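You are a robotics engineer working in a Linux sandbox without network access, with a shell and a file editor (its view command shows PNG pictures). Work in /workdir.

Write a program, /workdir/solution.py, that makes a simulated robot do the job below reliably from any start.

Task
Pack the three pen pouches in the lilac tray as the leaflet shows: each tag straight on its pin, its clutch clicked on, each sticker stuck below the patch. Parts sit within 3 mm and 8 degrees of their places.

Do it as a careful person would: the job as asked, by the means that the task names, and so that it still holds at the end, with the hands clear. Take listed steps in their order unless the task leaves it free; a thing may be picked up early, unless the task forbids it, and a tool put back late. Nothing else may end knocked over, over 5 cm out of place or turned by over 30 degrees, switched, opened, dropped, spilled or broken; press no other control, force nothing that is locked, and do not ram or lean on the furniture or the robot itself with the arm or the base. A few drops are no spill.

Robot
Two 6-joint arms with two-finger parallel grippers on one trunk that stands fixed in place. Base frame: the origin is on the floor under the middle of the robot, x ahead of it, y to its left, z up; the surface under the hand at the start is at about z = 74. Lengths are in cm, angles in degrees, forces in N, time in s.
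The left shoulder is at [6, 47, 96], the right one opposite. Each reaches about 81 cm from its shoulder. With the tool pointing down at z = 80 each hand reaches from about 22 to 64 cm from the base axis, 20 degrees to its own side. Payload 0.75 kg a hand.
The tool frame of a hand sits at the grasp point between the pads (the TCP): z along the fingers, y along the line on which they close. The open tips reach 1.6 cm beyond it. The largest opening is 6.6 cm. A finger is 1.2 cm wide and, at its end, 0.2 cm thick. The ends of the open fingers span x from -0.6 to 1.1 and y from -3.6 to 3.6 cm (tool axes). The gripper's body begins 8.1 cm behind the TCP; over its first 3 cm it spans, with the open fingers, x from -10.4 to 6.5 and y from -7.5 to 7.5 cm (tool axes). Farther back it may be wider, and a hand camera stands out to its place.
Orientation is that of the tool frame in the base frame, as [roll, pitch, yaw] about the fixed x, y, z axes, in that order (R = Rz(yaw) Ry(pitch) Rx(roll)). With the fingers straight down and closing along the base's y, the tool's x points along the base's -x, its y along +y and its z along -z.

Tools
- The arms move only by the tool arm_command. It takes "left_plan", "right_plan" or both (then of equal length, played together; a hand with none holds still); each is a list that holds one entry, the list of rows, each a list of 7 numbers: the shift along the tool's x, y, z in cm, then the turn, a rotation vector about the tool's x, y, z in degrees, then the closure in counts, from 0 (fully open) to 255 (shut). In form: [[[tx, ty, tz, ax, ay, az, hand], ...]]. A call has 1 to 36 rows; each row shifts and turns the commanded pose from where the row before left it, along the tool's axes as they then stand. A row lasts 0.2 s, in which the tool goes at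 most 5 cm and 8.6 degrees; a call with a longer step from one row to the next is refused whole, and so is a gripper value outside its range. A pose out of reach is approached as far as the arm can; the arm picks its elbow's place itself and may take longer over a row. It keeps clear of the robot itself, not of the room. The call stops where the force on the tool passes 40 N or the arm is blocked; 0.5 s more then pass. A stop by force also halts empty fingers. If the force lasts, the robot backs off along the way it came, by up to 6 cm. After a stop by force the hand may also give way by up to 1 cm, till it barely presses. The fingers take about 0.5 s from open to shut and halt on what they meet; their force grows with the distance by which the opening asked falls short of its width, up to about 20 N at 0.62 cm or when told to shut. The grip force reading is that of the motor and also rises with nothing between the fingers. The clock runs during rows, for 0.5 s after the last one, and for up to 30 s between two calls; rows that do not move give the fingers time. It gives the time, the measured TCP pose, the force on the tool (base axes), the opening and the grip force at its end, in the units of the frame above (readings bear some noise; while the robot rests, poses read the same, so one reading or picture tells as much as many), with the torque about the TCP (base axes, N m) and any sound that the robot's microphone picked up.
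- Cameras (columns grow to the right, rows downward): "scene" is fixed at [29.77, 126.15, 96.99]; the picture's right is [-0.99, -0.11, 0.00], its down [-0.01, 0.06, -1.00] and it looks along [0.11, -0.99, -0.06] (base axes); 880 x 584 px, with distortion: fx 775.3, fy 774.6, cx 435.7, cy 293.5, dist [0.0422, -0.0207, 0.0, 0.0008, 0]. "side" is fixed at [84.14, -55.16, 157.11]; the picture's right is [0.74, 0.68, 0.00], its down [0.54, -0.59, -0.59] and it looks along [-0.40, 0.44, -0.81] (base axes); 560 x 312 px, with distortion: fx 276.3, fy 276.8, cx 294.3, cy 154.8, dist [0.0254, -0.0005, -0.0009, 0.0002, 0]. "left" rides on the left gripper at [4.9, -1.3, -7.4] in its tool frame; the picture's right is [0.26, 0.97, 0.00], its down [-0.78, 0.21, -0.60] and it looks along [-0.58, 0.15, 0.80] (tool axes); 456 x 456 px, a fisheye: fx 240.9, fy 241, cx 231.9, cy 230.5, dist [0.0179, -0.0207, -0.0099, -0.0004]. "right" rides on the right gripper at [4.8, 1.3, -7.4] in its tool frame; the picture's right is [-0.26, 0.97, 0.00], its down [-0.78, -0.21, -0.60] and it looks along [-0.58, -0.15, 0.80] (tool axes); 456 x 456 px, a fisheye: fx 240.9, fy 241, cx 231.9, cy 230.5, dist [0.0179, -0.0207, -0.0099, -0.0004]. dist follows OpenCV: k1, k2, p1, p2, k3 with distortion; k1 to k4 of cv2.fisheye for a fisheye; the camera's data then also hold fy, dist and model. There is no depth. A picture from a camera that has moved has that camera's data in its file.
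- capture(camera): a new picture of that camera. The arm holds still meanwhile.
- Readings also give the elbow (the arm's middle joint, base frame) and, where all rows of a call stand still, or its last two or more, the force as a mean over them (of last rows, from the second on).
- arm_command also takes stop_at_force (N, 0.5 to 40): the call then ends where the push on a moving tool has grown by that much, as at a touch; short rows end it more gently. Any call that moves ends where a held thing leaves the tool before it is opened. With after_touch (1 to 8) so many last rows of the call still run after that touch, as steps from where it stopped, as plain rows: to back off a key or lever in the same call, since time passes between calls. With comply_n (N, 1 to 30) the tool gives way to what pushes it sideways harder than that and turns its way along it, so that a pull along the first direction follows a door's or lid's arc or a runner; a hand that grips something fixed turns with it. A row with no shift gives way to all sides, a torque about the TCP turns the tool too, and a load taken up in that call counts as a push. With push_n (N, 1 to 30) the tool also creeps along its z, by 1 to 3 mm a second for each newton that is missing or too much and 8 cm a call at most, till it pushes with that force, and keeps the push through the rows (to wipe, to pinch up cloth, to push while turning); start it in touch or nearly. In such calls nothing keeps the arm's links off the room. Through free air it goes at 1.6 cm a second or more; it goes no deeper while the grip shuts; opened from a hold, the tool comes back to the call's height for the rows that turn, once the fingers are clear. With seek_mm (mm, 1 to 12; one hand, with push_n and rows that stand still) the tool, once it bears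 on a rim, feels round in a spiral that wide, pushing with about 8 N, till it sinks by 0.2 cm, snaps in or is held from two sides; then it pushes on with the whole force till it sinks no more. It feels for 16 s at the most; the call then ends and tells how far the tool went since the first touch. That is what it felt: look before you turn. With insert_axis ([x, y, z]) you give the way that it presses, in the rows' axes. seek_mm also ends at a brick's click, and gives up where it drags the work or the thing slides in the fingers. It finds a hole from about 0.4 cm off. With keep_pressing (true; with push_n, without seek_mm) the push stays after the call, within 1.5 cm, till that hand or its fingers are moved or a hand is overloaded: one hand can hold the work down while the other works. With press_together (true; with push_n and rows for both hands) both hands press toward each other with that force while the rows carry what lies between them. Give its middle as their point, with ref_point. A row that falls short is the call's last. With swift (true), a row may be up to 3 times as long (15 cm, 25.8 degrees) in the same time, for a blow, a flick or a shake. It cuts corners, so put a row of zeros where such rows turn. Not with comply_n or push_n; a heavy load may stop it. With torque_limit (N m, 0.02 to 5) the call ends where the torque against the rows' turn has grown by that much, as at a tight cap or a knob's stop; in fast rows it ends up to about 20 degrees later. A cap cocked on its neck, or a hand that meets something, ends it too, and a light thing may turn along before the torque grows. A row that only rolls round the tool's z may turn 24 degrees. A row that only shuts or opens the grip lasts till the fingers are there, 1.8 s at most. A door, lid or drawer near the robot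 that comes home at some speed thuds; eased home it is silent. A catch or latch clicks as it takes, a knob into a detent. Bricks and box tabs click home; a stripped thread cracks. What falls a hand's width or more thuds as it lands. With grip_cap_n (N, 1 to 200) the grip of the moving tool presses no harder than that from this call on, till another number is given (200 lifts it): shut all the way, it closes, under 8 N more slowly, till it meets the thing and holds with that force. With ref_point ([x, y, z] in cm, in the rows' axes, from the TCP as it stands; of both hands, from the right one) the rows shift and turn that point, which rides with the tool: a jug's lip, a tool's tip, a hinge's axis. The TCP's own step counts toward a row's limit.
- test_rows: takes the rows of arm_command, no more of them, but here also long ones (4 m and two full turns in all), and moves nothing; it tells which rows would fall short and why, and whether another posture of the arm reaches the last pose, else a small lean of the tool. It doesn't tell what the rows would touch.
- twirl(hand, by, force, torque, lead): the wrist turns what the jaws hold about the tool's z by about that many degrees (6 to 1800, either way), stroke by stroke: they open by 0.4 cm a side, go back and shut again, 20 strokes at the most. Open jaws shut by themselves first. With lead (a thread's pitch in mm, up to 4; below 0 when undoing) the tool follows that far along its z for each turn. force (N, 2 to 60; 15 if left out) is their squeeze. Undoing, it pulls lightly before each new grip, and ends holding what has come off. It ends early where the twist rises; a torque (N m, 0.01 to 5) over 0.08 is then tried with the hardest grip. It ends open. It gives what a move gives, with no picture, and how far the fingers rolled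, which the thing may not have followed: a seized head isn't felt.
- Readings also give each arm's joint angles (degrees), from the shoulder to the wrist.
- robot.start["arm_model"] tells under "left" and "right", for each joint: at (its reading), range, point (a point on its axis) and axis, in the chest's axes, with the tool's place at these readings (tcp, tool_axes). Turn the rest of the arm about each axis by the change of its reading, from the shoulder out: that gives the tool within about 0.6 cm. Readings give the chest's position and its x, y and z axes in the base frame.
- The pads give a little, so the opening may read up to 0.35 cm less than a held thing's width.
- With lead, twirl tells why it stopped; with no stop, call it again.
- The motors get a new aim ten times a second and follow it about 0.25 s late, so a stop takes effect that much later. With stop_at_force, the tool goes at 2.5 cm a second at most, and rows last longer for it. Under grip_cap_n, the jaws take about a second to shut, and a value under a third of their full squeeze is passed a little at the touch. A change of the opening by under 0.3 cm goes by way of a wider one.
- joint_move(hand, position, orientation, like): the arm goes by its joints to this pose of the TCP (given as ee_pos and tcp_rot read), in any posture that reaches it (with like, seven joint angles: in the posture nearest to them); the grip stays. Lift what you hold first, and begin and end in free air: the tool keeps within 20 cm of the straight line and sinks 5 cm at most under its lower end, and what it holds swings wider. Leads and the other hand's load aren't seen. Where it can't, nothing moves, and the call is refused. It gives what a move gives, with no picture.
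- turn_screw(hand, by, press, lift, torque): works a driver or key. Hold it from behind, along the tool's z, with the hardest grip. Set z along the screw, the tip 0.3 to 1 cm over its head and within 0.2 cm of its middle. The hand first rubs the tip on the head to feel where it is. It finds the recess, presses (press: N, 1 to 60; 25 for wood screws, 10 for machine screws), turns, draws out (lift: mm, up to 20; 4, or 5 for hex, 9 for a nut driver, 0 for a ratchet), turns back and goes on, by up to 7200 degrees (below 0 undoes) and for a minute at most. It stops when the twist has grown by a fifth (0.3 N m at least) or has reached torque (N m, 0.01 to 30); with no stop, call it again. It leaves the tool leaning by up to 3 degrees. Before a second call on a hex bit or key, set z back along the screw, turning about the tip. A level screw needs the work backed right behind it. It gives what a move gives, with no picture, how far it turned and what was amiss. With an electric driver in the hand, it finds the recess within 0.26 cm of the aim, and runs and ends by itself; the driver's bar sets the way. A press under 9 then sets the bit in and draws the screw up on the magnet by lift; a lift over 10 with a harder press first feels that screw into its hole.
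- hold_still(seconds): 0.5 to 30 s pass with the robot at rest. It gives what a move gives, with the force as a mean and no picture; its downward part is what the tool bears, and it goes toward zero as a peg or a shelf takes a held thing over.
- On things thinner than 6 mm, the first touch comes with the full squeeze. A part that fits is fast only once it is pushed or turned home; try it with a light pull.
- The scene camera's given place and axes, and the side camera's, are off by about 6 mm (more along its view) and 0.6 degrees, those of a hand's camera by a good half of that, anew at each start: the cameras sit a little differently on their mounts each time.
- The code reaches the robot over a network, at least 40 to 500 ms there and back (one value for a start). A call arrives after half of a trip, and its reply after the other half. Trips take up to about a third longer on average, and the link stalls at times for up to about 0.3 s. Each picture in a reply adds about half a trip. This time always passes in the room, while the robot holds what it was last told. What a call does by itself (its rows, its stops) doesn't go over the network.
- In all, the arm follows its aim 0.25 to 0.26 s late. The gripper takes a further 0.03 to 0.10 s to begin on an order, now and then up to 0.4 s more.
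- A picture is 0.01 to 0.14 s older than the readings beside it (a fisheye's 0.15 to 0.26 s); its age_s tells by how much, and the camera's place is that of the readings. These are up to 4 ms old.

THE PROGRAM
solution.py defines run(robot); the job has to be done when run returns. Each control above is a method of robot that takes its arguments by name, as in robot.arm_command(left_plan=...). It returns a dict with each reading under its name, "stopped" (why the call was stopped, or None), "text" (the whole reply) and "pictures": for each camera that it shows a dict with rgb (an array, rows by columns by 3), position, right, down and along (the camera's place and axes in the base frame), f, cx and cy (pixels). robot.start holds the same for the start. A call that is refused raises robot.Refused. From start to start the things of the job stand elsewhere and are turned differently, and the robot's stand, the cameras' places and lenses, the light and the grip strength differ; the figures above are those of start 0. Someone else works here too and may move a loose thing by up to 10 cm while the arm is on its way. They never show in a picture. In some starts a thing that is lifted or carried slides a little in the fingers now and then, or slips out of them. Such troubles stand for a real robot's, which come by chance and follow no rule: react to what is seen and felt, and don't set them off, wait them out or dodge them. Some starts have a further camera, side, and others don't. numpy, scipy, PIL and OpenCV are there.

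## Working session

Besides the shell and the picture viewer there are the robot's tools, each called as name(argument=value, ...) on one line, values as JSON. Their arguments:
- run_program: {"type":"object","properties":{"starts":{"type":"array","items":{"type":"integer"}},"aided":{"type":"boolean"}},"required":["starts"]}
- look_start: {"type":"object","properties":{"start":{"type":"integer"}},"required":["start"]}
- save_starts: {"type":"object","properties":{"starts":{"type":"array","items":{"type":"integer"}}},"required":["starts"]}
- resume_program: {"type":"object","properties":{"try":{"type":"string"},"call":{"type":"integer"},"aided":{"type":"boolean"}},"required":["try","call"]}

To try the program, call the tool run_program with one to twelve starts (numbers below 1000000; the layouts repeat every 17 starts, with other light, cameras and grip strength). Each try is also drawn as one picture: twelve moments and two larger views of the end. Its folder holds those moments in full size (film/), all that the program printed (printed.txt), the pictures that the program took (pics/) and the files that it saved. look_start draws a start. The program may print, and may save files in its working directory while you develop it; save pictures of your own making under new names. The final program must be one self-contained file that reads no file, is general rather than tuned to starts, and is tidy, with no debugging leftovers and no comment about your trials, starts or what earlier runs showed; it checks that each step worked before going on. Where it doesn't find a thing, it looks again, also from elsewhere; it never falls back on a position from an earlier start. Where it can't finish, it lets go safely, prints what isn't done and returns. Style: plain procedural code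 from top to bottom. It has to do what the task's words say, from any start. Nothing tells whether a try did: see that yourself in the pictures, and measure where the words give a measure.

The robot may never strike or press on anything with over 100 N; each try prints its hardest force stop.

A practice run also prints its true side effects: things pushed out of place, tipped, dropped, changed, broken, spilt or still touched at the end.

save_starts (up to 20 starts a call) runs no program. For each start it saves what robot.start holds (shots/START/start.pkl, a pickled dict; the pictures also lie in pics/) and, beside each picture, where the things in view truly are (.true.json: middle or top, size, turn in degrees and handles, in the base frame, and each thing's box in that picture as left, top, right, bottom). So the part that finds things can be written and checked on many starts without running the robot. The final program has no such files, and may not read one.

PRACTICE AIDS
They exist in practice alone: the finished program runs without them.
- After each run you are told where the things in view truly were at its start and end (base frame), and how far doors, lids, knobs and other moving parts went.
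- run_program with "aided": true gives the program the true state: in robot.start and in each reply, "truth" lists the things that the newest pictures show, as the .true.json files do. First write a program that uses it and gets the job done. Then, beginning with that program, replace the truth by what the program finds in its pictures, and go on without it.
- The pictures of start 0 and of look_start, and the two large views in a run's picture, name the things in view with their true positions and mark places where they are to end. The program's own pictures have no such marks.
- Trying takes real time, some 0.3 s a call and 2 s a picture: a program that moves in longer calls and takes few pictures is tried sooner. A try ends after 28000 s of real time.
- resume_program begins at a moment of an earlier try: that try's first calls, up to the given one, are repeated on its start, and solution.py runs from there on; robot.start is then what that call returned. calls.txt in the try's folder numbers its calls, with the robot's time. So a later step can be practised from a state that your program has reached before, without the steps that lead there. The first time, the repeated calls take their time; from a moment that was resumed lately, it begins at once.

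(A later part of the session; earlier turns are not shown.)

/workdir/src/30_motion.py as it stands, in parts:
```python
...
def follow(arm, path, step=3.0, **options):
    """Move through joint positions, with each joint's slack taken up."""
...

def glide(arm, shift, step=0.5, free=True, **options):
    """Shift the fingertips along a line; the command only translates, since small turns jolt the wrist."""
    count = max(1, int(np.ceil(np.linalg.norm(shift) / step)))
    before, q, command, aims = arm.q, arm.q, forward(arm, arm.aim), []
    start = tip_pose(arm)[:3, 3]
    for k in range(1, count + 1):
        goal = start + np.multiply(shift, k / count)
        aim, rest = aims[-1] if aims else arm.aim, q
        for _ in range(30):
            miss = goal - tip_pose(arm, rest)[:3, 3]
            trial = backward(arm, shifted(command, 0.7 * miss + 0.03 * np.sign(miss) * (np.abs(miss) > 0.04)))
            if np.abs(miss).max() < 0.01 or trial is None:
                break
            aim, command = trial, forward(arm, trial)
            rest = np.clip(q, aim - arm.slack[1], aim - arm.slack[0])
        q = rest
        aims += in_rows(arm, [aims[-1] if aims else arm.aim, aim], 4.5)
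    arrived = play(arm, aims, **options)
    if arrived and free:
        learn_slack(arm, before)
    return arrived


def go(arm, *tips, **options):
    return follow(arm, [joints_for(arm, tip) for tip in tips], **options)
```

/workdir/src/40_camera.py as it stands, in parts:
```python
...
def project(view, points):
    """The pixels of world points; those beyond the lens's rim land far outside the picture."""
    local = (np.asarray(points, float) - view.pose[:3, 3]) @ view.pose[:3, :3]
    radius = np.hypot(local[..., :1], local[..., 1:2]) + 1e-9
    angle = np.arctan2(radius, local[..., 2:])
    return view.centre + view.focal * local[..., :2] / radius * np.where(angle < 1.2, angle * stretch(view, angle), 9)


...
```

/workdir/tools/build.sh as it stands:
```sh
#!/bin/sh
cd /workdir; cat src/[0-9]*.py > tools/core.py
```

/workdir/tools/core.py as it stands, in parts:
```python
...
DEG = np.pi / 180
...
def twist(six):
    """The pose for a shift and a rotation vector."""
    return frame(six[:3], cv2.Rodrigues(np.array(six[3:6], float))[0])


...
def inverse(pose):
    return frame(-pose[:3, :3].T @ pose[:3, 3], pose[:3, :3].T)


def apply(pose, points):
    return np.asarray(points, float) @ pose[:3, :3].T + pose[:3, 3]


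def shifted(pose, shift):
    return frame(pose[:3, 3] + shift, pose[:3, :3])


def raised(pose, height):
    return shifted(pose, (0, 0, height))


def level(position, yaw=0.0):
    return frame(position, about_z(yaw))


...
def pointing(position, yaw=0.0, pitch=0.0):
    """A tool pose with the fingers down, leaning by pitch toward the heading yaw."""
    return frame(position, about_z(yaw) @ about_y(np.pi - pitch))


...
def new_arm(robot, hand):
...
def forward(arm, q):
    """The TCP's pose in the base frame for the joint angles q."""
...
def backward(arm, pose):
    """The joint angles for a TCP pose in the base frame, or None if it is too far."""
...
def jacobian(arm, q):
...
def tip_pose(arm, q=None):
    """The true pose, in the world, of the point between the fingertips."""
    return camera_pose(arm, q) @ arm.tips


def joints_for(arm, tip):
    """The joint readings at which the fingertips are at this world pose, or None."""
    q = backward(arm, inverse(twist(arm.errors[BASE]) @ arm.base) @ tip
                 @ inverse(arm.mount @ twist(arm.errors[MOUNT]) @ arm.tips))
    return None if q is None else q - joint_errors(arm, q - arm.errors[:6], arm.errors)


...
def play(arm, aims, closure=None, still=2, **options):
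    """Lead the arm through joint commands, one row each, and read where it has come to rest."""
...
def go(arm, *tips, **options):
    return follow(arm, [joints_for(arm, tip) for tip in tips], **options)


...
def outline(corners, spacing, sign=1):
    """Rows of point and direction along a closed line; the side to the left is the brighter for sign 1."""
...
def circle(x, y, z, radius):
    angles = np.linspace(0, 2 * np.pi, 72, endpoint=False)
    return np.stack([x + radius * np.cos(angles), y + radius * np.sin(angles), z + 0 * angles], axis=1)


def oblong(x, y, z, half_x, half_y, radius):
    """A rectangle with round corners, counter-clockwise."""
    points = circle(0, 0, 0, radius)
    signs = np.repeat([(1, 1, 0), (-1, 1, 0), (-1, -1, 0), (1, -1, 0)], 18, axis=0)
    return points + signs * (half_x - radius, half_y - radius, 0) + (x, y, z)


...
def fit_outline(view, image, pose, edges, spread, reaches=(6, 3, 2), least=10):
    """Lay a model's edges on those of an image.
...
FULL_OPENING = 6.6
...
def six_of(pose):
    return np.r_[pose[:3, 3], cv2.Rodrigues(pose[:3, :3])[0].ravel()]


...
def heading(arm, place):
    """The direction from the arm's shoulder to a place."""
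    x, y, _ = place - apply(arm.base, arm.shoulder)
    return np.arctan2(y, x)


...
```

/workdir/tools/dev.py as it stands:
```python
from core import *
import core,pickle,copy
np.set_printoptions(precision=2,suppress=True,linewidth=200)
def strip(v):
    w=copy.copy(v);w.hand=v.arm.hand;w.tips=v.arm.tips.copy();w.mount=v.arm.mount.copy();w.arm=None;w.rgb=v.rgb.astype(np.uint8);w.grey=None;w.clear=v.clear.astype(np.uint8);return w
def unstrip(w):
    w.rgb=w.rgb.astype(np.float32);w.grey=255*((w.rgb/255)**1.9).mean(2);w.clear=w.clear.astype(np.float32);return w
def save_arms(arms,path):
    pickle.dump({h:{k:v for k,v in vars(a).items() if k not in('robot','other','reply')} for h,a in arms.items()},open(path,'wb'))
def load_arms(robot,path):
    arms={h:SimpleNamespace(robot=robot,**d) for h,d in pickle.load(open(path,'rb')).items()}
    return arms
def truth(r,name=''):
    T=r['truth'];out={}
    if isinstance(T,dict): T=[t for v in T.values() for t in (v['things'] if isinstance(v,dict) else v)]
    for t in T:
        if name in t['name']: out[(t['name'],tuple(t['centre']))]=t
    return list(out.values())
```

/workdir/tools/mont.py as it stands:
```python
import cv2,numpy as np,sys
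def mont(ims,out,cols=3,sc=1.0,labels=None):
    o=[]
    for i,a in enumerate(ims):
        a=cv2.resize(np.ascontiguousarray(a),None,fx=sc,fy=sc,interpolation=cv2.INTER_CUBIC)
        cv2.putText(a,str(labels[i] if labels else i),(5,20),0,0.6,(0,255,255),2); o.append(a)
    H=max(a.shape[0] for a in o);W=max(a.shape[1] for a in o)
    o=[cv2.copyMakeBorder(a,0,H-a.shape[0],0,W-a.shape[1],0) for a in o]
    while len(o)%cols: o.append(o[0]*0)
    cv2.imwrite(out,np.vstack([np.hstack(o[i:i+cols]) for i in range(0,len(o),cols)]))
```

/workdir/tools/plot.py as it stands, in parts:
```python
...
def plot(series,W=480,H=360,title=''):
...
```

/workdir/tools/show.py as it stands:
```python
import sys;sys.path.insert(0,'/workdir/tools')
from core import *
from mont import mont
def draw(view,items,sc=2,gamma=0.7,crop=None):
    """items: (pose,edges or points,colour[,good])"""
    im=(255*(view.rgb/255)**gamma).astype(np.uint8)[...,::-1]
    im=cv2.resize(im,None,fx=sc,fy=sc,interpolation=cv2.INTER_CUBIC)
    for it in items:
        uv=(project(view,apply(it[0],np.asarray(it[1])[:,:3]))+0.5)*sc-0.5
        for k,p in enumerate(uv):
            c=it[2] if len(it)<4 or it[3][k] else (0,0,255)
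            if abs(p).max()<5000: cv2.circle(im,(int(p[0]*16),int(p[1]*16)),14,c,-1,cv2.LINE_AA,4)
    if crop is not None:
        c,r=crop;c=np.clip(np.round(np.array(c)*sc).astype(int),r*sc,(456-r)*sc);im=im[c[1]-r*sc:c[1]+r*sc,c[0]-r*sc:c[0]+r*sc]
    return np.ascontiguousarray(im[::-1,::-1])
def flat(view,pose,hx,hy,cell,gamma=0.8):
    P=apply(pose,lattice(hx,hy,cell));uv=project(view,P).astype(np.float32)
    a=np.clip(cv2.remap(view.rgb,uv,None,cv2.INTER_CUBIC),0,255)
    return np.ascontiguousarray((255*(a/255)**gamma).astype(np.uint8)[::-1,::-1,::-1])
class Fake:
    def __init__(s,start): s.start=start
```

View /workdir/v/a.png

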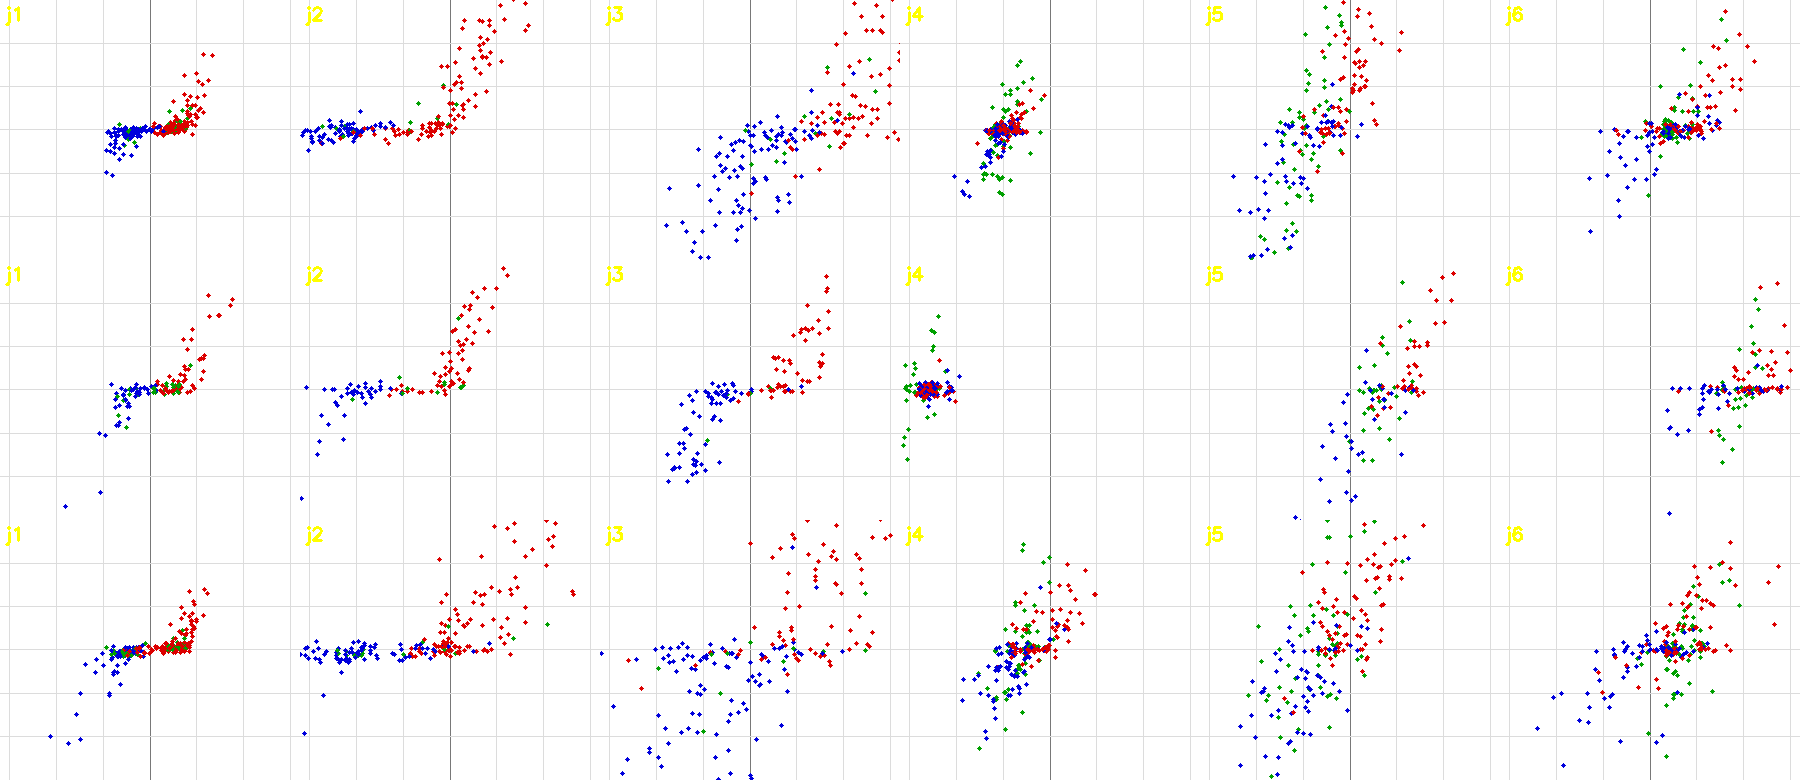

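```bash
cd /workdir && cat > solution.py <<'E'
import sys;sys.path.insert(0,'/workdir/tools')
from dev import *
def run(robot):
    a=new_arm(robot,'right');log=[]
    G=pointing((48,-12,84),0,20*DEG);go(a,raised(G,4),G);play(a,[backward(a,raised(forward(a,a.aim),0.4))],still=10)
    for name,d in(('y',(0,.015,0,0,0,0)),('x',(.015,0,0,0,0,0)),('z',(0,0,.015,0,0,0)),('ry',(0,0,0,0,.04*DEG,0)),('rx',(0,0,0,.04*DEG,0,0))):
        for sg in [1]*18+[-1]*36+[1]*18:
            play(a,[backward(a,forward(a,a.aim)@twist(np.multiply(d,sg)))],still=6)
            log.append((name,a.aim,a.q,a.force,np.array(a.reply['right_wrist_torque']),jacobian(a,a.q)))
    print(a.reply['text'])
    pickle.dump(log,open('log.pkl','wb'))
E
cat > tools/t10.py <<'E'
from show import *; from dev import *;from plot import plot
L=pickle.load(open(sys.argv[1]+'/log.pkl','rb'));o=[]
for n in('y','x','z','ry','rx'):
    D=[l for l in L if l[0]==n];A=np.array([l[1] for l in D])/DEG;Q=np.array([l[2] for l in D])/DEG;F=np.array([l[3] for l in D]);k=np.arange(len(D))
    o+=[plot([np.c_[k,(A-A[0])[:,j]] for j in range(6)],600,340,n+' aim'),plot([np.c_[k,(Q-Q[0])[:,j]] for j in range(6)],600,340,n+' q'),plot([np.c_[k,F[:,j]-F[0,j]] for j in range(3)],600,340,n+' F')]
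mont(o,'v/a.png',3,1,['']*15)
E
```

```text
(no output)
```

run_program(starts=[7], aided=true)

```text
start 7: the program ran to its end; ended at 792 s after 362 calls; force stops 0; side effects: none; picture: runs/013_start7/film.png
truly, at the start (base frame, cm): black pen pouch middle [42.1, 19.0, 77.0], turned -88.0 degrees; small hang tag middle [35.9, -26.5, 76.2], turned -87.0 degrees; domed sticker middle [35.9, -41.1, 76.3], turned -90.0 degrees; blue pen pouch middle [42.5, 10.5, 77.0], turned -91.0 degrees; small hang tag middle [42.5, -26.5, 76.2], turned -94.0 degrees; domed sticker middle [42.5, -41.1, 76.3], turned -90.0 degrees; red pen pouch middle [46.1, 40.5, 76.1], turned -88.0 degrees; small hang tag middle [49.1, -26.5, 76.2], turned -88.0 degrees; domed sticker middle [49.1, -41.1, 76.3], turned -90.0 degrees; pin clutch middle [63.4, -45.3, 74.6], turned -66.0 degrees; pin clutch middle [57.6, -29.7, 74.6], turned -91.0 degrees; pin clutch middle [29.7, -27.2, 74.6], turned -85.0 degrees; lilac packing tray middle [43.3, -7.5, 75.7], turned -90.0 degrees; green work board middle [42.5, -7.5, 75.0], turned -90.0 degrees
truly, at the end (base frame, cm): black pen pouch middle [42.1, 19.0, 77.0], turned -88.0 degrees; small hang tag middle [35.9, -26.5, 76.2], turned -87.0 degrees; domed sticker middle [35.9, -41.1, 76.3], turned -90.0 degrees; blue pen pouch middle [42.5, 10.5, 77.0], turned -91.0 degrees; small hang tag middle [42.5, -26.5, 76.2], turned -94.0 degrees; domed sticker middle [42.5, -41.1, 76.3], turned -90.0 degrees; red pen pouch middle [46.1, 40.5, 76.1], turned -88.0 degrees; small hang tag middle [49.1, -26.5, 76.2], turned -88.0 degrees; domed sticker middle [49.1, -41.1, 76.3], turned -90.0 degrees; pin clutch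 middle [63.4, -45.3, 74.6], turned -66.0 degrees; pin clutch middle [57.6, -29.7, 74.6], turned -91.0 degrees; lilac packing tray middle [43.3, -7.5, 75.7], turned -90.0 degrees; green work board middle [42.5, -7.5, 75.0], turned -90.0 degrees; tagging leaflet middle [78.9, -13.2, 87.3], turned -83.0 degrees; stand foot middle [49.0, -7.5, 54.2], turned -90.0 degrees; blue work board middle [53.0, -7.5, 53.1], turned -90.0 degrees
time_s: 792.0
left_ee_pos: [37.58, 18.22, 101.18]
left_tcp_rot: [179.0, -1.0, 179.9]
left_wrist_force: [0.0, -0.6, -0.4]
left_mean force: [-0.27, -0.12, 0.02]
left_wrist_torque: [0.03, 0.02, 0.05]
left_opening: 6.59
left_finger_force: 0.0
left_joint angles: [42.4, 14.6, 0.0, 79.9, -0.1, 86.9, 42.3]
left_elbow: [15.84, 37.76, 123.31]
right_ee_pos: [47.68, -12.17, 85.4]
right_tcp_rot: [180.0, 19.3, 179.8]
right_wrist_force: [-5.2, -5.5, -0.5]
right_mean force: [-5.04, -5.0, -0.4]
right_wrist_torque: [0.11, -0.1, 0.0]
right_opening: 6.59
right_finger_force: 0.1
right_joint angles: [44.8, 35.5, 0.0, 79.6, -17.2, 52.4, 54.0]
right_elbow: [21.89, -31.11, 117.1]
right joints allow a turn about the tool's z of: [120.0, -230.0]
chest position: [-0.03, 0.01, 96.0]
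chest axes: [[1.0, 0.0, 0.0], [0.0, 1.0, 0.0], [0.0, 0.0, 1.0]]
```

```bash
cd /workdir && python3 tools/t10.py runs/013_start7
```

```text
(no output)
```

View /workdir/v/a.png

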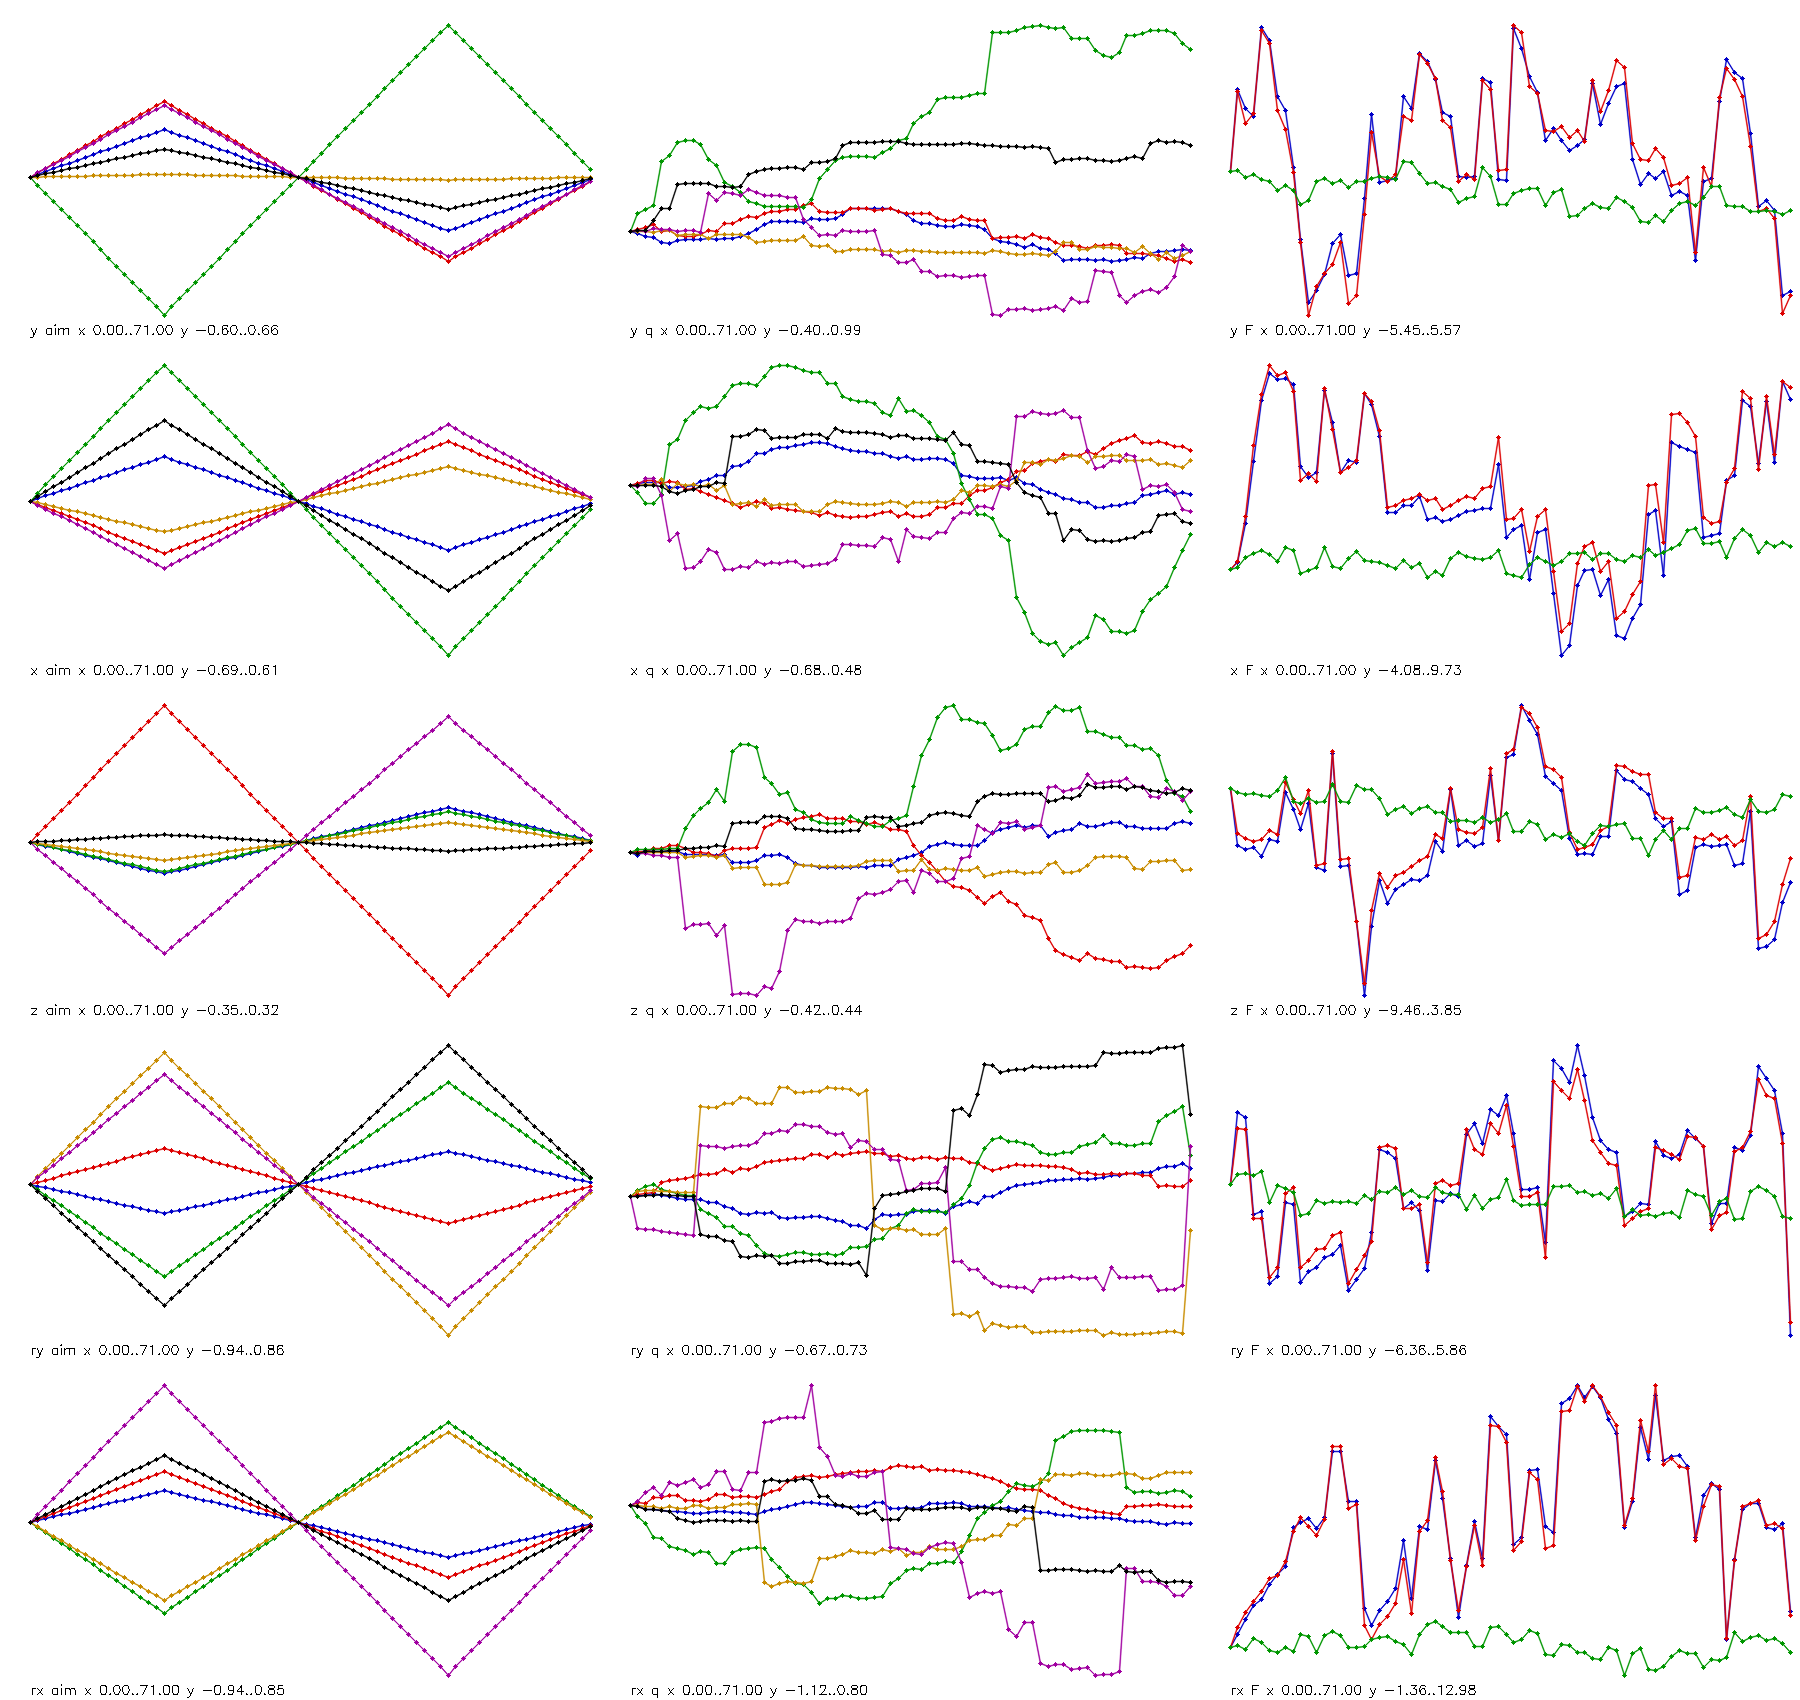

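```bash
cd /workdir
cat > solution.py <<'E'
import sys;sys.path.insert(0,'/workdir/tools')
from dev import *
def slide(a,pts,step,still):
    c=forward(a,a.aim);aims=[]
    for p in pts:
        d=p-c[:3,3];n=max(1,round(np.linalg.norm(d)/step));aims+=[backward(a,shifted(c,d*(k+1)/n)) for k in range(n)];c=shifted(c,d)
    play(a,aims,still=still)
def run(robot):
    rng=np.random.default_rng(0)
    for h,spots in(('right',[((50,-8,82),0,20),((38,-40,80),0,0)]),('left',[((59,8,82),0,38)])):
        a=new_arm(robot,h)
        for p,yaw,pitch in spots:
            G=pointing(p,yaw*DEG,pitch*DEG);go(a,raised(G,4),raised(G,1.2))
            u=G[:3,3]-a.shoulder;u[2]=0;u/=np.linalg.norm(u);t=np.array([-u[1],u[0],0]);B=np.array([u,t,[0,0,1]]);up=B[2]
            for st in(1,6):
                Q=[]
                for k in range(6): play(a,[],still=st);Q.append(np.r_[B@tip_pose(a)[:3,3]*10,a.force@u])
                print('still',st,(np.array(Q)-Q[0]).T.round(1).tolist())
            for name,way,step,still in(('vert',[2*up+t,1*up],0.4,2),('vert0',[2*up+t,1*up],0.4,0),('slant',[2*up+t-u,0.6*up],0.4,2),('slow',[2*up+t-u,0.6*up],0.2,2),('centre',[2*up+t-u,1*up-0.25*t+0.15*u,0.8*up],0.3,2)):
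                E=[];c0=forward(a,joints_for(a,G))[:3,3]
                for k in range(8):
                    off=rng.normal(size=3)*0.15;c=c0+off
                    slide(a,[c+w for w in way]+[c],step,still);e=[B@(tip_pose(a)[:3,3]-G[:3,3]-off)*10]
                    slide(a,[c-0.3*up],0.3,still);e.append(B@(tip_pose(a)[:3,3]-G[:3,3]-off)*10-e[0])
                    slide(a,[c-0.9*up],0.3,still);e.append(B@(tip_pose(a)[:3,3]-G[:3,3]-off)*10-e[0]);E.append(e)
                E=np.array(E);print(h,p,name.ljust(6),'land',E[:,0].mean(0),E[:,0].std(0),'+3',E[:,1].mean(0),E[:,1].std(0),'+9',E[:,2].mean(0),E[:,2].std(0))
        go(a,pointing((30,-40*a.side,100)))
E
```

```text
(no output)
```

run_program(starts=[7], aided=true)

```text
start 7: the program ran to its end; ended at 985 s after 401 calls; force stops 0; side effects: none; picture: runs/014_start7/film.png
truly, at the start (base frame, cm): black pen pouch middle [42.1, 19.0, 77.0], turned -88.0 degrees; small hang tag middle [35.9, -26.5, 76.2], turned -87.0 degrees; domed sticker middle [35.9, -41.1, 76.3], turned -90.0 degrees; blue pen pouch middle [42.5, 10.5, 77.0], turned -91.0 degrees; small hang tag middle [42.5, -26.5, 76.2], turned -94.0 degrees; domed sticker middle [42.5, -41.1, 76.3], turned -90.0 degrees; red pen pouch middle [46.1, 40.5, 76.1], turned -88.0 degrees; small hang tag middle [49.1, -26.5, 76.2], turned -88.0 degrees; domed sticker middle [49.1, -41.1, 76.3], turned -90.0 degrees; pin clutch middle [63.4, -45.3, 74.6], turned -66.0 degrees; pin clutch middle [57.6, -29.7, 74.6], turned -91.0 degrees; pin clutch middle [29.7, -27.2, 74.6], turned -85.0 degrees; lilac packing tray middle [43.3, -7.5, 75.7], turned -90.0 degrees; green work board middle [42.5, -7.5, 75.0], turned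 -90.0 degrees
truly, at the end (base frame, cm): black pen pouch middle [42.1, 19.0, 77.0], turned -88.0 degrees; small hang tag middle [35.9, -26.5, 76.2], turned -87.0 degrees; domed sticker middle [35.9, -41.1, 76.3], turned -90.0 degrees; blue pen pouch middle [42.5, 10.5, 77.0], turned -91.0 degrees; small hang tag middle [42.5, -26.5, 76.2], turned -94.0 degrees; domed sticker middle [42.5, -41.1, 76.3], turned -90.0 degrees; red pen pouch middle [46.1, 40.5, 76.1], turned -88.0 degrees; small hang tag middle [49.1, -26.5, 76.2], turned -88.0 degrees; domed sticker middle [49.1, -41.1, 76.3], turned -90.0 degrees; pin clutch middle [63.4, -45.3, 74.6], turned -66.0 degrees; pin clutch middle [57.6, -29.7, 74.6], turned -91.0 degrees; pin clutch middle [29.7, -27.2, 74.6], turned -85.0 degrees; green work board middle [42.5, -7.5, 75.0], turned -90.0 degrees; lilac packing tray middle [43.3, -7.5, 75.7], turned -90.0 degrees
2) slant  land [-1.61  1.87  4.74] [0.89 1.09 0.89] +3 [ 0.49 -0.02 -2.38] [0.84 0.19 1.3 ] +9 [ 1.61 -0.05 -6.7 ] [0.91 0.19 1.47]
right (50, -8, 82) slow   land [ 0.19 -1.26  4.49] [0.69 2.12 0.75] +3 [ 1.58  0.29 -0.92] [0.6  0.21 0.66] +9 [ 2.07 -0.03 -6.06] [0.57 0.33 1.02]
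right (50, -8, 82) centre land [ 3.25 -5.65  5.37] [0.69 0.49 1.09] +3 [ 0.   -0.04 -3.03] [0.56 0.19 1.28] +9 [ 0.19 -0.06 -8.86] [1.13 0.31 1.12]
still 1 [[0.0, -0.2, -0.4, -0.5, -0.6, -0.7], [0.0, -0.1, -0.1, -0.1, -0.1, -0.1], [0.0, -0.1, -0.2, -0.4, -0.5, -0.6], [0.0, -0.4, -0.4, -1.0, -1.0, -0.9]]
still 6 [[0.0, -0.3, -0.4, -0.6, -0.7, -0.8], [0.0, -0.0, -0.1, -0.1, -0.2, -0.2], [0.0, -0.1, -0.2, -0.3, -0.5, -0.6], [0.0, -0.3, -0.2, -0.4, -0.5, -0.3]]
right (38, -40, 80) vert   land [8.27 0.08 4.36] [0.85 0.82 0.73] +3 [ 0.03 -0.3  -3.05] [0.23 0.41 0.54] +9 [ 0.23 -0.37 -9.21] [0.63 0.42 0.61]
right (38, -40, 80) vert0  land [6.91 0.04 5.53] [0.48 0.29 0.5 ] +3 [ 0.02 -0.02 -3.36] [0.41 0.1  0.45] +9 [-0.01 -0.14 -9.3 ] [0.46 0.19 0.85]
right (38, -40, 80) slant  land [ 1.37 -0.33  1.71] [0.71 0.53 0.32] +3 [ 1.   -0.13 -2.34] [0.28 0.2  0.37] +9 [ 2.58 -0.32 -7.86] [0.43 0.2  0.2 ]
right (38, -40, 80) slow   land [0.53 0.26 1.66] [0.45 1.12 0.58] +3 [ 0.94 -0.18 -2.23] [0.26 0.15 0.72] +9 [ 2.57 -0.34 -7.71] [0.26 0.25 1.03]
right (38, -40, 80) centre land [ 0.87 -1.28  3.37] [0.76 0.89 1.03] +3 [ 0.46 -0.03 -2.95] [0.51 0.16 0.55] +9 [ 1.2   0.07 -8.61] [0.82 0.16 0.96]
still 1 [[0.0, -0.2, -0.4, -0.4, -0.5, -0.6], [0.0, 0.1, 0.3, 0.3, 0.5, 0.5], [0.0, -0.4, -0.6, -0.9, -1.2, -1.4], [0.0, -0.4, -0.6, -1.1, -1.1, -1.4]]
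still 6 [[0.0, -0.1, -0.3, -0.5, -0.5, -0.6], [0.0, 0.2, 0.3, 0.5, 0.7, 0.9], [0.0, -0.4, -0.8, -1.2, -1.3, -1.6], [0.0, -0.5, -0.6, -0.9, -1.3, -1.5]]
left (59, 8, 82) vert   land [1.11 4.67 3.45] [1.01 0.84 1.62] +3 [ 0.33 -0.18 -2.7 ] [0.57 0.13 0.77] +9 [ 0.3  -0.42 -8.74] [0.57 0.1  0.55]
left (59, 8, 82) vert0  land [1.21 6.57 2.25] [1.1  0.47 2.13] +3 [ 0.62 -0.16 -1.9 ] [0.56 0.15 1.69] +9 [ 1.17 -0.43 -6.78] [0.81 0.13 2.44]
left (59, 8, 82) slant  land [ 1.09  7.54 -0.53] [0.4  0.45 1.44] +3 [ 0.9  -0.46 -1.7 ] [0.44 0.27 1.35] +9 [ 1.62 -0.72 -6.61] [0.67 0.24 1.29]
left (59, 8, 82) slow   land [0.8  9.   0.79] [0.74 0.64 1.56] +3 [ 0.44 -0.27 -2.91] [0.7  0.21 1.73] +9 [ 1.07 -0.63 -8.29] [0.92 0.23 2.24]
left (59, 8, 82) centre land [3.87 9.06 2.99] [0.92 0.88 2.3 ] +3 [ 0.27 -0.15 -2.98] [0.78 0.17 1.76] +9 [ 0.74 -0.32 -7.87] [0.7  0.26 1.66]
```

```bash
cd /workdir
python3 - <<'E'
s=open('src/30_motion.py').read()
a=s.index('def glide')
s=s[:a]+'''def go(arm, *tips, **options):
    return follow(arm, [joints_for(arm, tip) for tip in tips], **options)


def slide(arm, *shifts, step=0.4, **options):
    """Shift the commanded pose without turning it; small turns would jolt the wrist."""
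    pose, aims = forward(arm, arm.aim), []
    for shift in shifts:
        count = max(1, round(np.linalg.norm(shift) / step))
        aims += [backward(arm, shifted(pose, np.multiply(shift, (k + 1) / count))) for k in range(count)]
        pose = shifted(pose, shift)
    return play(arm, [aim for aim in aims if aim is not None], **options)


def miss_of(arm, goal, point=(0, 0, 0)):
    return goal - apply(tip_pose(arm), point)


def sink_to(arm, height, point=(0, 0, 0), within=0.12, steps=4):
    """Lower a point that rides with the fingertips to a height, or till it meets something."""
    for _ in range(steps):
        left = apply(tip_pose(arm), point)[2] - height
        if left < within or not slide(arm, (0, 0, -max(0.2, 0.85 * left))):
            break
    return apply(tip_pose(arm), point)[2] - height


def home_in(arm, goal, point=(0, 0, 0), tolerance=0.1, tries=10):
    """Bring a point that rides with the fingertips onto a goal from above.

    The joints stick, so a small miss can't be corrected in place: the hand draws back and comes in
    again the same way, with its command shifted by what was missed.
    """
    toward = heading(arm, goal)
    aside = np.array([-np.sin(toward), np.cos(toward), 0])
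    for attempt in range(tries):
        miss = miss_of(arm, goal, point)
        if attempt and np.hypot(*miss[:2]) < tolerance * (1 + attempt / 10) and miss[2] < 0.15:
            return True
        shift = miss * (1 if attempt < 3 else 0.6) + (0, 0, 0.15)
        slide(arm, shift * (0, 0, 1) + (0, 0, 2), shift * (1, 1, 0) + 0.9 * aside, -0.9 * aside - (0, 0, 0.8), (0, 0, -1.2))
        sink_to(arm, goal[2], point, within=0.25)
    return False


def set_fingers(arm, opening, **options):
    closure = int(np.clip(round(255 * (1 - opening / FULL_OPENING)), 0, 255))
    return play(arm, [], closure, still=4, **options)


'''
open('src/30_motion.py','w').write(s)
E
cat > src/60_things.py <<'E'
# ---------------------------------------------------------------- the things

# Each thing's frame lies in the middle of its top, with x toward the pin or the hole.
POUCH_HALF, POUCH_HEIGHT, PIN_HEIGHT = (8.25, 2.6), 3.2, 0.95
PIN_AT, PATCH_AT, STICKER_AT = 6.2, -0.4, -5.1
PATCH_EDGES = outline(oblong(PATCH_AT, 0, 0, 1.75, 1.75, 0.02), 0.2)
HOLE_AT, TAG_THICKNESS = 1.3, 0.1
STICKER_RADIUS, STICKER_THICKNESS = 1.7, 0.3
CLUTCH_RADIUS, CLUTCH_HEIGHT = 0.75, 1.3


def free_arcs(discs, spacing, sign, holes=()):
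    """The outline of a union of discs, without what lies in the holes."""
    rows = np.vstack([outline(circle(x, y, 0, radius), spacing, sign) for x, y, radius in discs])
    for x, y, radius in (*discs, *holes):
        rows = rows[np.hypot(rows[:, 0] - x, rows[:, 1] - y) > radius - 0.01]
    return rows


TAG_LOBES = [(sx * x, sy * y, 0.68) for x, y in ((1.53, 1.75), (2.05, 1.1)) for sx in (1, -1) for sy in (1, -1)]
MOON, MOON_BITE = (0.22, 0.06, 0.73), (0.42, -0.28, 0.62)
TAG_RIM = free_arcs(TAG_LOBES + [(0, 0, 1.8)], 0.16, 1, [(sx * 1.25, sy * 1.0, 0.9) for sx in (1, -1) for sy in (1, -1)])
TAG_PRINT = np.vstack([free_arcs([(0, 0, 1.6)], 0.14, -1, [(HOLE_AT, 0, 0.45)]),
                       free_arcs([MOON], 0.12, 1, [(*MOON_BITE[:2], 0.72)]),
                       [row for row in free_arcs([MOON_BITE], 0.12, -1) if np.hypot(*(row[:2] - MOON[:2])) < 0.6]])
TAG_EDGES = np.vstack([TAG_RIM, TAG_PRINT])
STICKER_EDGES = np.vstack([outline(circle(0, 0, 0, radius), 0.14, sign) for radius, sign in ((0.92, 1), (1.56, -1))])


def clutch_edges(view, pose):
    """The outline of a clutch as this view sees it."""
    eye = apply(inverse(pose), view.pose[:3, 3])
    rims = np.vstack([circle(0, 0, z, CLUTCH_RADIUS) for z in (0, -CLUTCH_HEIGHT)])
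    local = apply(inverse(view.pose) @ pose, rims)
    order = cv2.convexHull(np.float32(local[:, :2] / local[:, 2:]), clockwise=True, returnPoints=False)[:, 0]
    return outline(rims[order], 0.12)


def yellowness(view):
    red, green, blue = np.moveaxis(view.rgb, 2, 0)
    return 255 * (red - blue) / (red + green + blue + 30)


E
sh tools/build.sh
cat > tools/t3.py <<'E'
from show import *; from dev import *
o=[];lab=[]
L=pickle.load(open(f'runs/011_start0/log.pkl','rb'))
for k,(n,v,p) in enumerate(L):
    if n=='leaflet': continue
    v=unstrip(v);T=level(p)
    if n=='clutch':
        for it in range(2): E=clutch_edges(v,T);f=fit_outline(v,yellowness(v),T,E,[.5,.5,.1,0,0,0],(6,3,2));T=f.pose
    else:
        E=TAG_EDGES if n=='tag' else STICKER_EDGES
        f=fit_outline(v,v.grey,T,E,[.5,.5,.5,.1,.1,.1*(n=='tag')],(8,4,2,2))
    print(k,n,(f.pose[:3,3]-p)*10,six_of(f.pose)[3:]/DEG,round(f.share,2),np.sqrt(np.diag(f.covariance))*[10,10,10,57,57,57])
    if k in(0,3,4,9,10,13,19,22): o.append(draw(v,[(f.pose,E,(0,255,0),f.good)],3,0.7,(project(v,p),75)));lab.append(k)
mont(o,'v/a.png',4,1,lab)
E
python3 tools/t3.py
```

```text
0 tag [1.59 0.87 0.3 ] [ 0.39 -0.53  3.16] 0.99 [0.04 0.03 0.13 0.44 0.42 0.1 ]
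1 tag [1.19 1.19 0.01] [ 0.2  -0.93  3.07] 0.98 [0.04 0.04 0.15 0.52 0.47 0.11]
2 tag [0.41 0.51 0.02] [ 0.05 -0.09  3.13] 0.99 [0.04 0.04 0.15 0.38 0.36 0.12]
3 tag [ 0.51  0.38 -0.18] [ 0.03 -0.6   3.03] 0.99 [0.06 0.03 0.15 0.31 0.29 0.11]
4 tag [ 0.92  0.37 -0.17] [-0.05 -0.75  2.93] 0.98 [0.13 0.04 0.12 0.16 0.15 0.12]
5 tag [2.   1.45 0.83] [ 0.2  -0.76 -3.83] 0.99 [0.04 0.04 0.13 0.45 0.42 0.1 ]
6 tag [1.55 1.69 0.52] [ 0.22 -1.35 -3.91] 0.99 [0.04 0.04 0.14 0.57 0.54 0.11]
7 tag [0.97 1.02 0.48] [ 0.   -0.19 -3.84] 1.0 [0.04 0.04 0.17 0.42 0.37 0.11]
8 tag [0.9  0.82 0.11] [-0.15 -0.91 -4.  ] 1.0 [0.06 0.03 0.15 0.31 0.28 0.11]
9 tag [1.55 0.28 0.24] [-0.15 -0.89 -4.25] 0.99 [0.14 0.04 0.12 0.16 0.15 0.12]
10 sticker [2.43 1.13 0.28] [ 1.  -0.7 -0. ] 1.0 [0.05 0.05 0.29 1.36 1.47 0.  ]
11 sticker [1.69 1.38 0.44] [ 0.46  0.87 -0.  ] 1.0 [0.05 0.06 0.31 1.7  1.69 0.  ]
12 sticker [1.3  1.42 0.57] [0.56 0.02 0.  ] 1.0 [0.05 0.08 0.33 0.9  0.91 0.  ]
13 sticker [0.8  1.34 0.2 ] [ 0.16 -0.03 -0.  ] 1.0 [0.13 0.05 0.32 0.64 0.66 0.  ]
14 sticker [ 1.78  1.19 -0.04] [ 0.63 -0.86  0.  ] 1.0 [0.06 0.05 0.28 1.72 1.77 0.  ]
15 sticker [1.08 1.05 0.03] [0.53 0.3  0.  ] 1.0 [0.05 0.06 0.31 1.71 1.69 0.  ]
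16 sticker [0.73 1.18 0.04] [0.41 0.44 0.  ] 1.0 [0.05 0.09 0.32 0.84 0.85 0.  ]
17 sticker [ 0.58  1.   -0.46] [-0.17 -0.68  0.  ] 1.0 [0.13 0.05 0.34 0.72 0.74 0.  ]
18 clutch [2.41 1.86 2.55] [0. 0. 0.] 1.0 [0.06 0.06 0.45 0.   0.   0.  ]
19 clutch [1.05 1.75 3.32] [0. 0. 0.] 1.0 [0.08 0.04 0.47 0.   0.   0.  ]
20 clutch [1.16 1.81 0.89] [0. 0. 0.] 0.77 [0.12 0.22 0.61 0.   0.   0.  ]
21 clutch [ 1.65  1.02 -2.51] [0. 0. 0.] 0.82 [0.25 0.08 0.61 0.   0.   0.  ]
22 clutch [ 7.31 -1.22 -5.3 ] [0. 0. 0.] 0.9 [0.46 0.1  0.45 0.   0.   0.  ]
```

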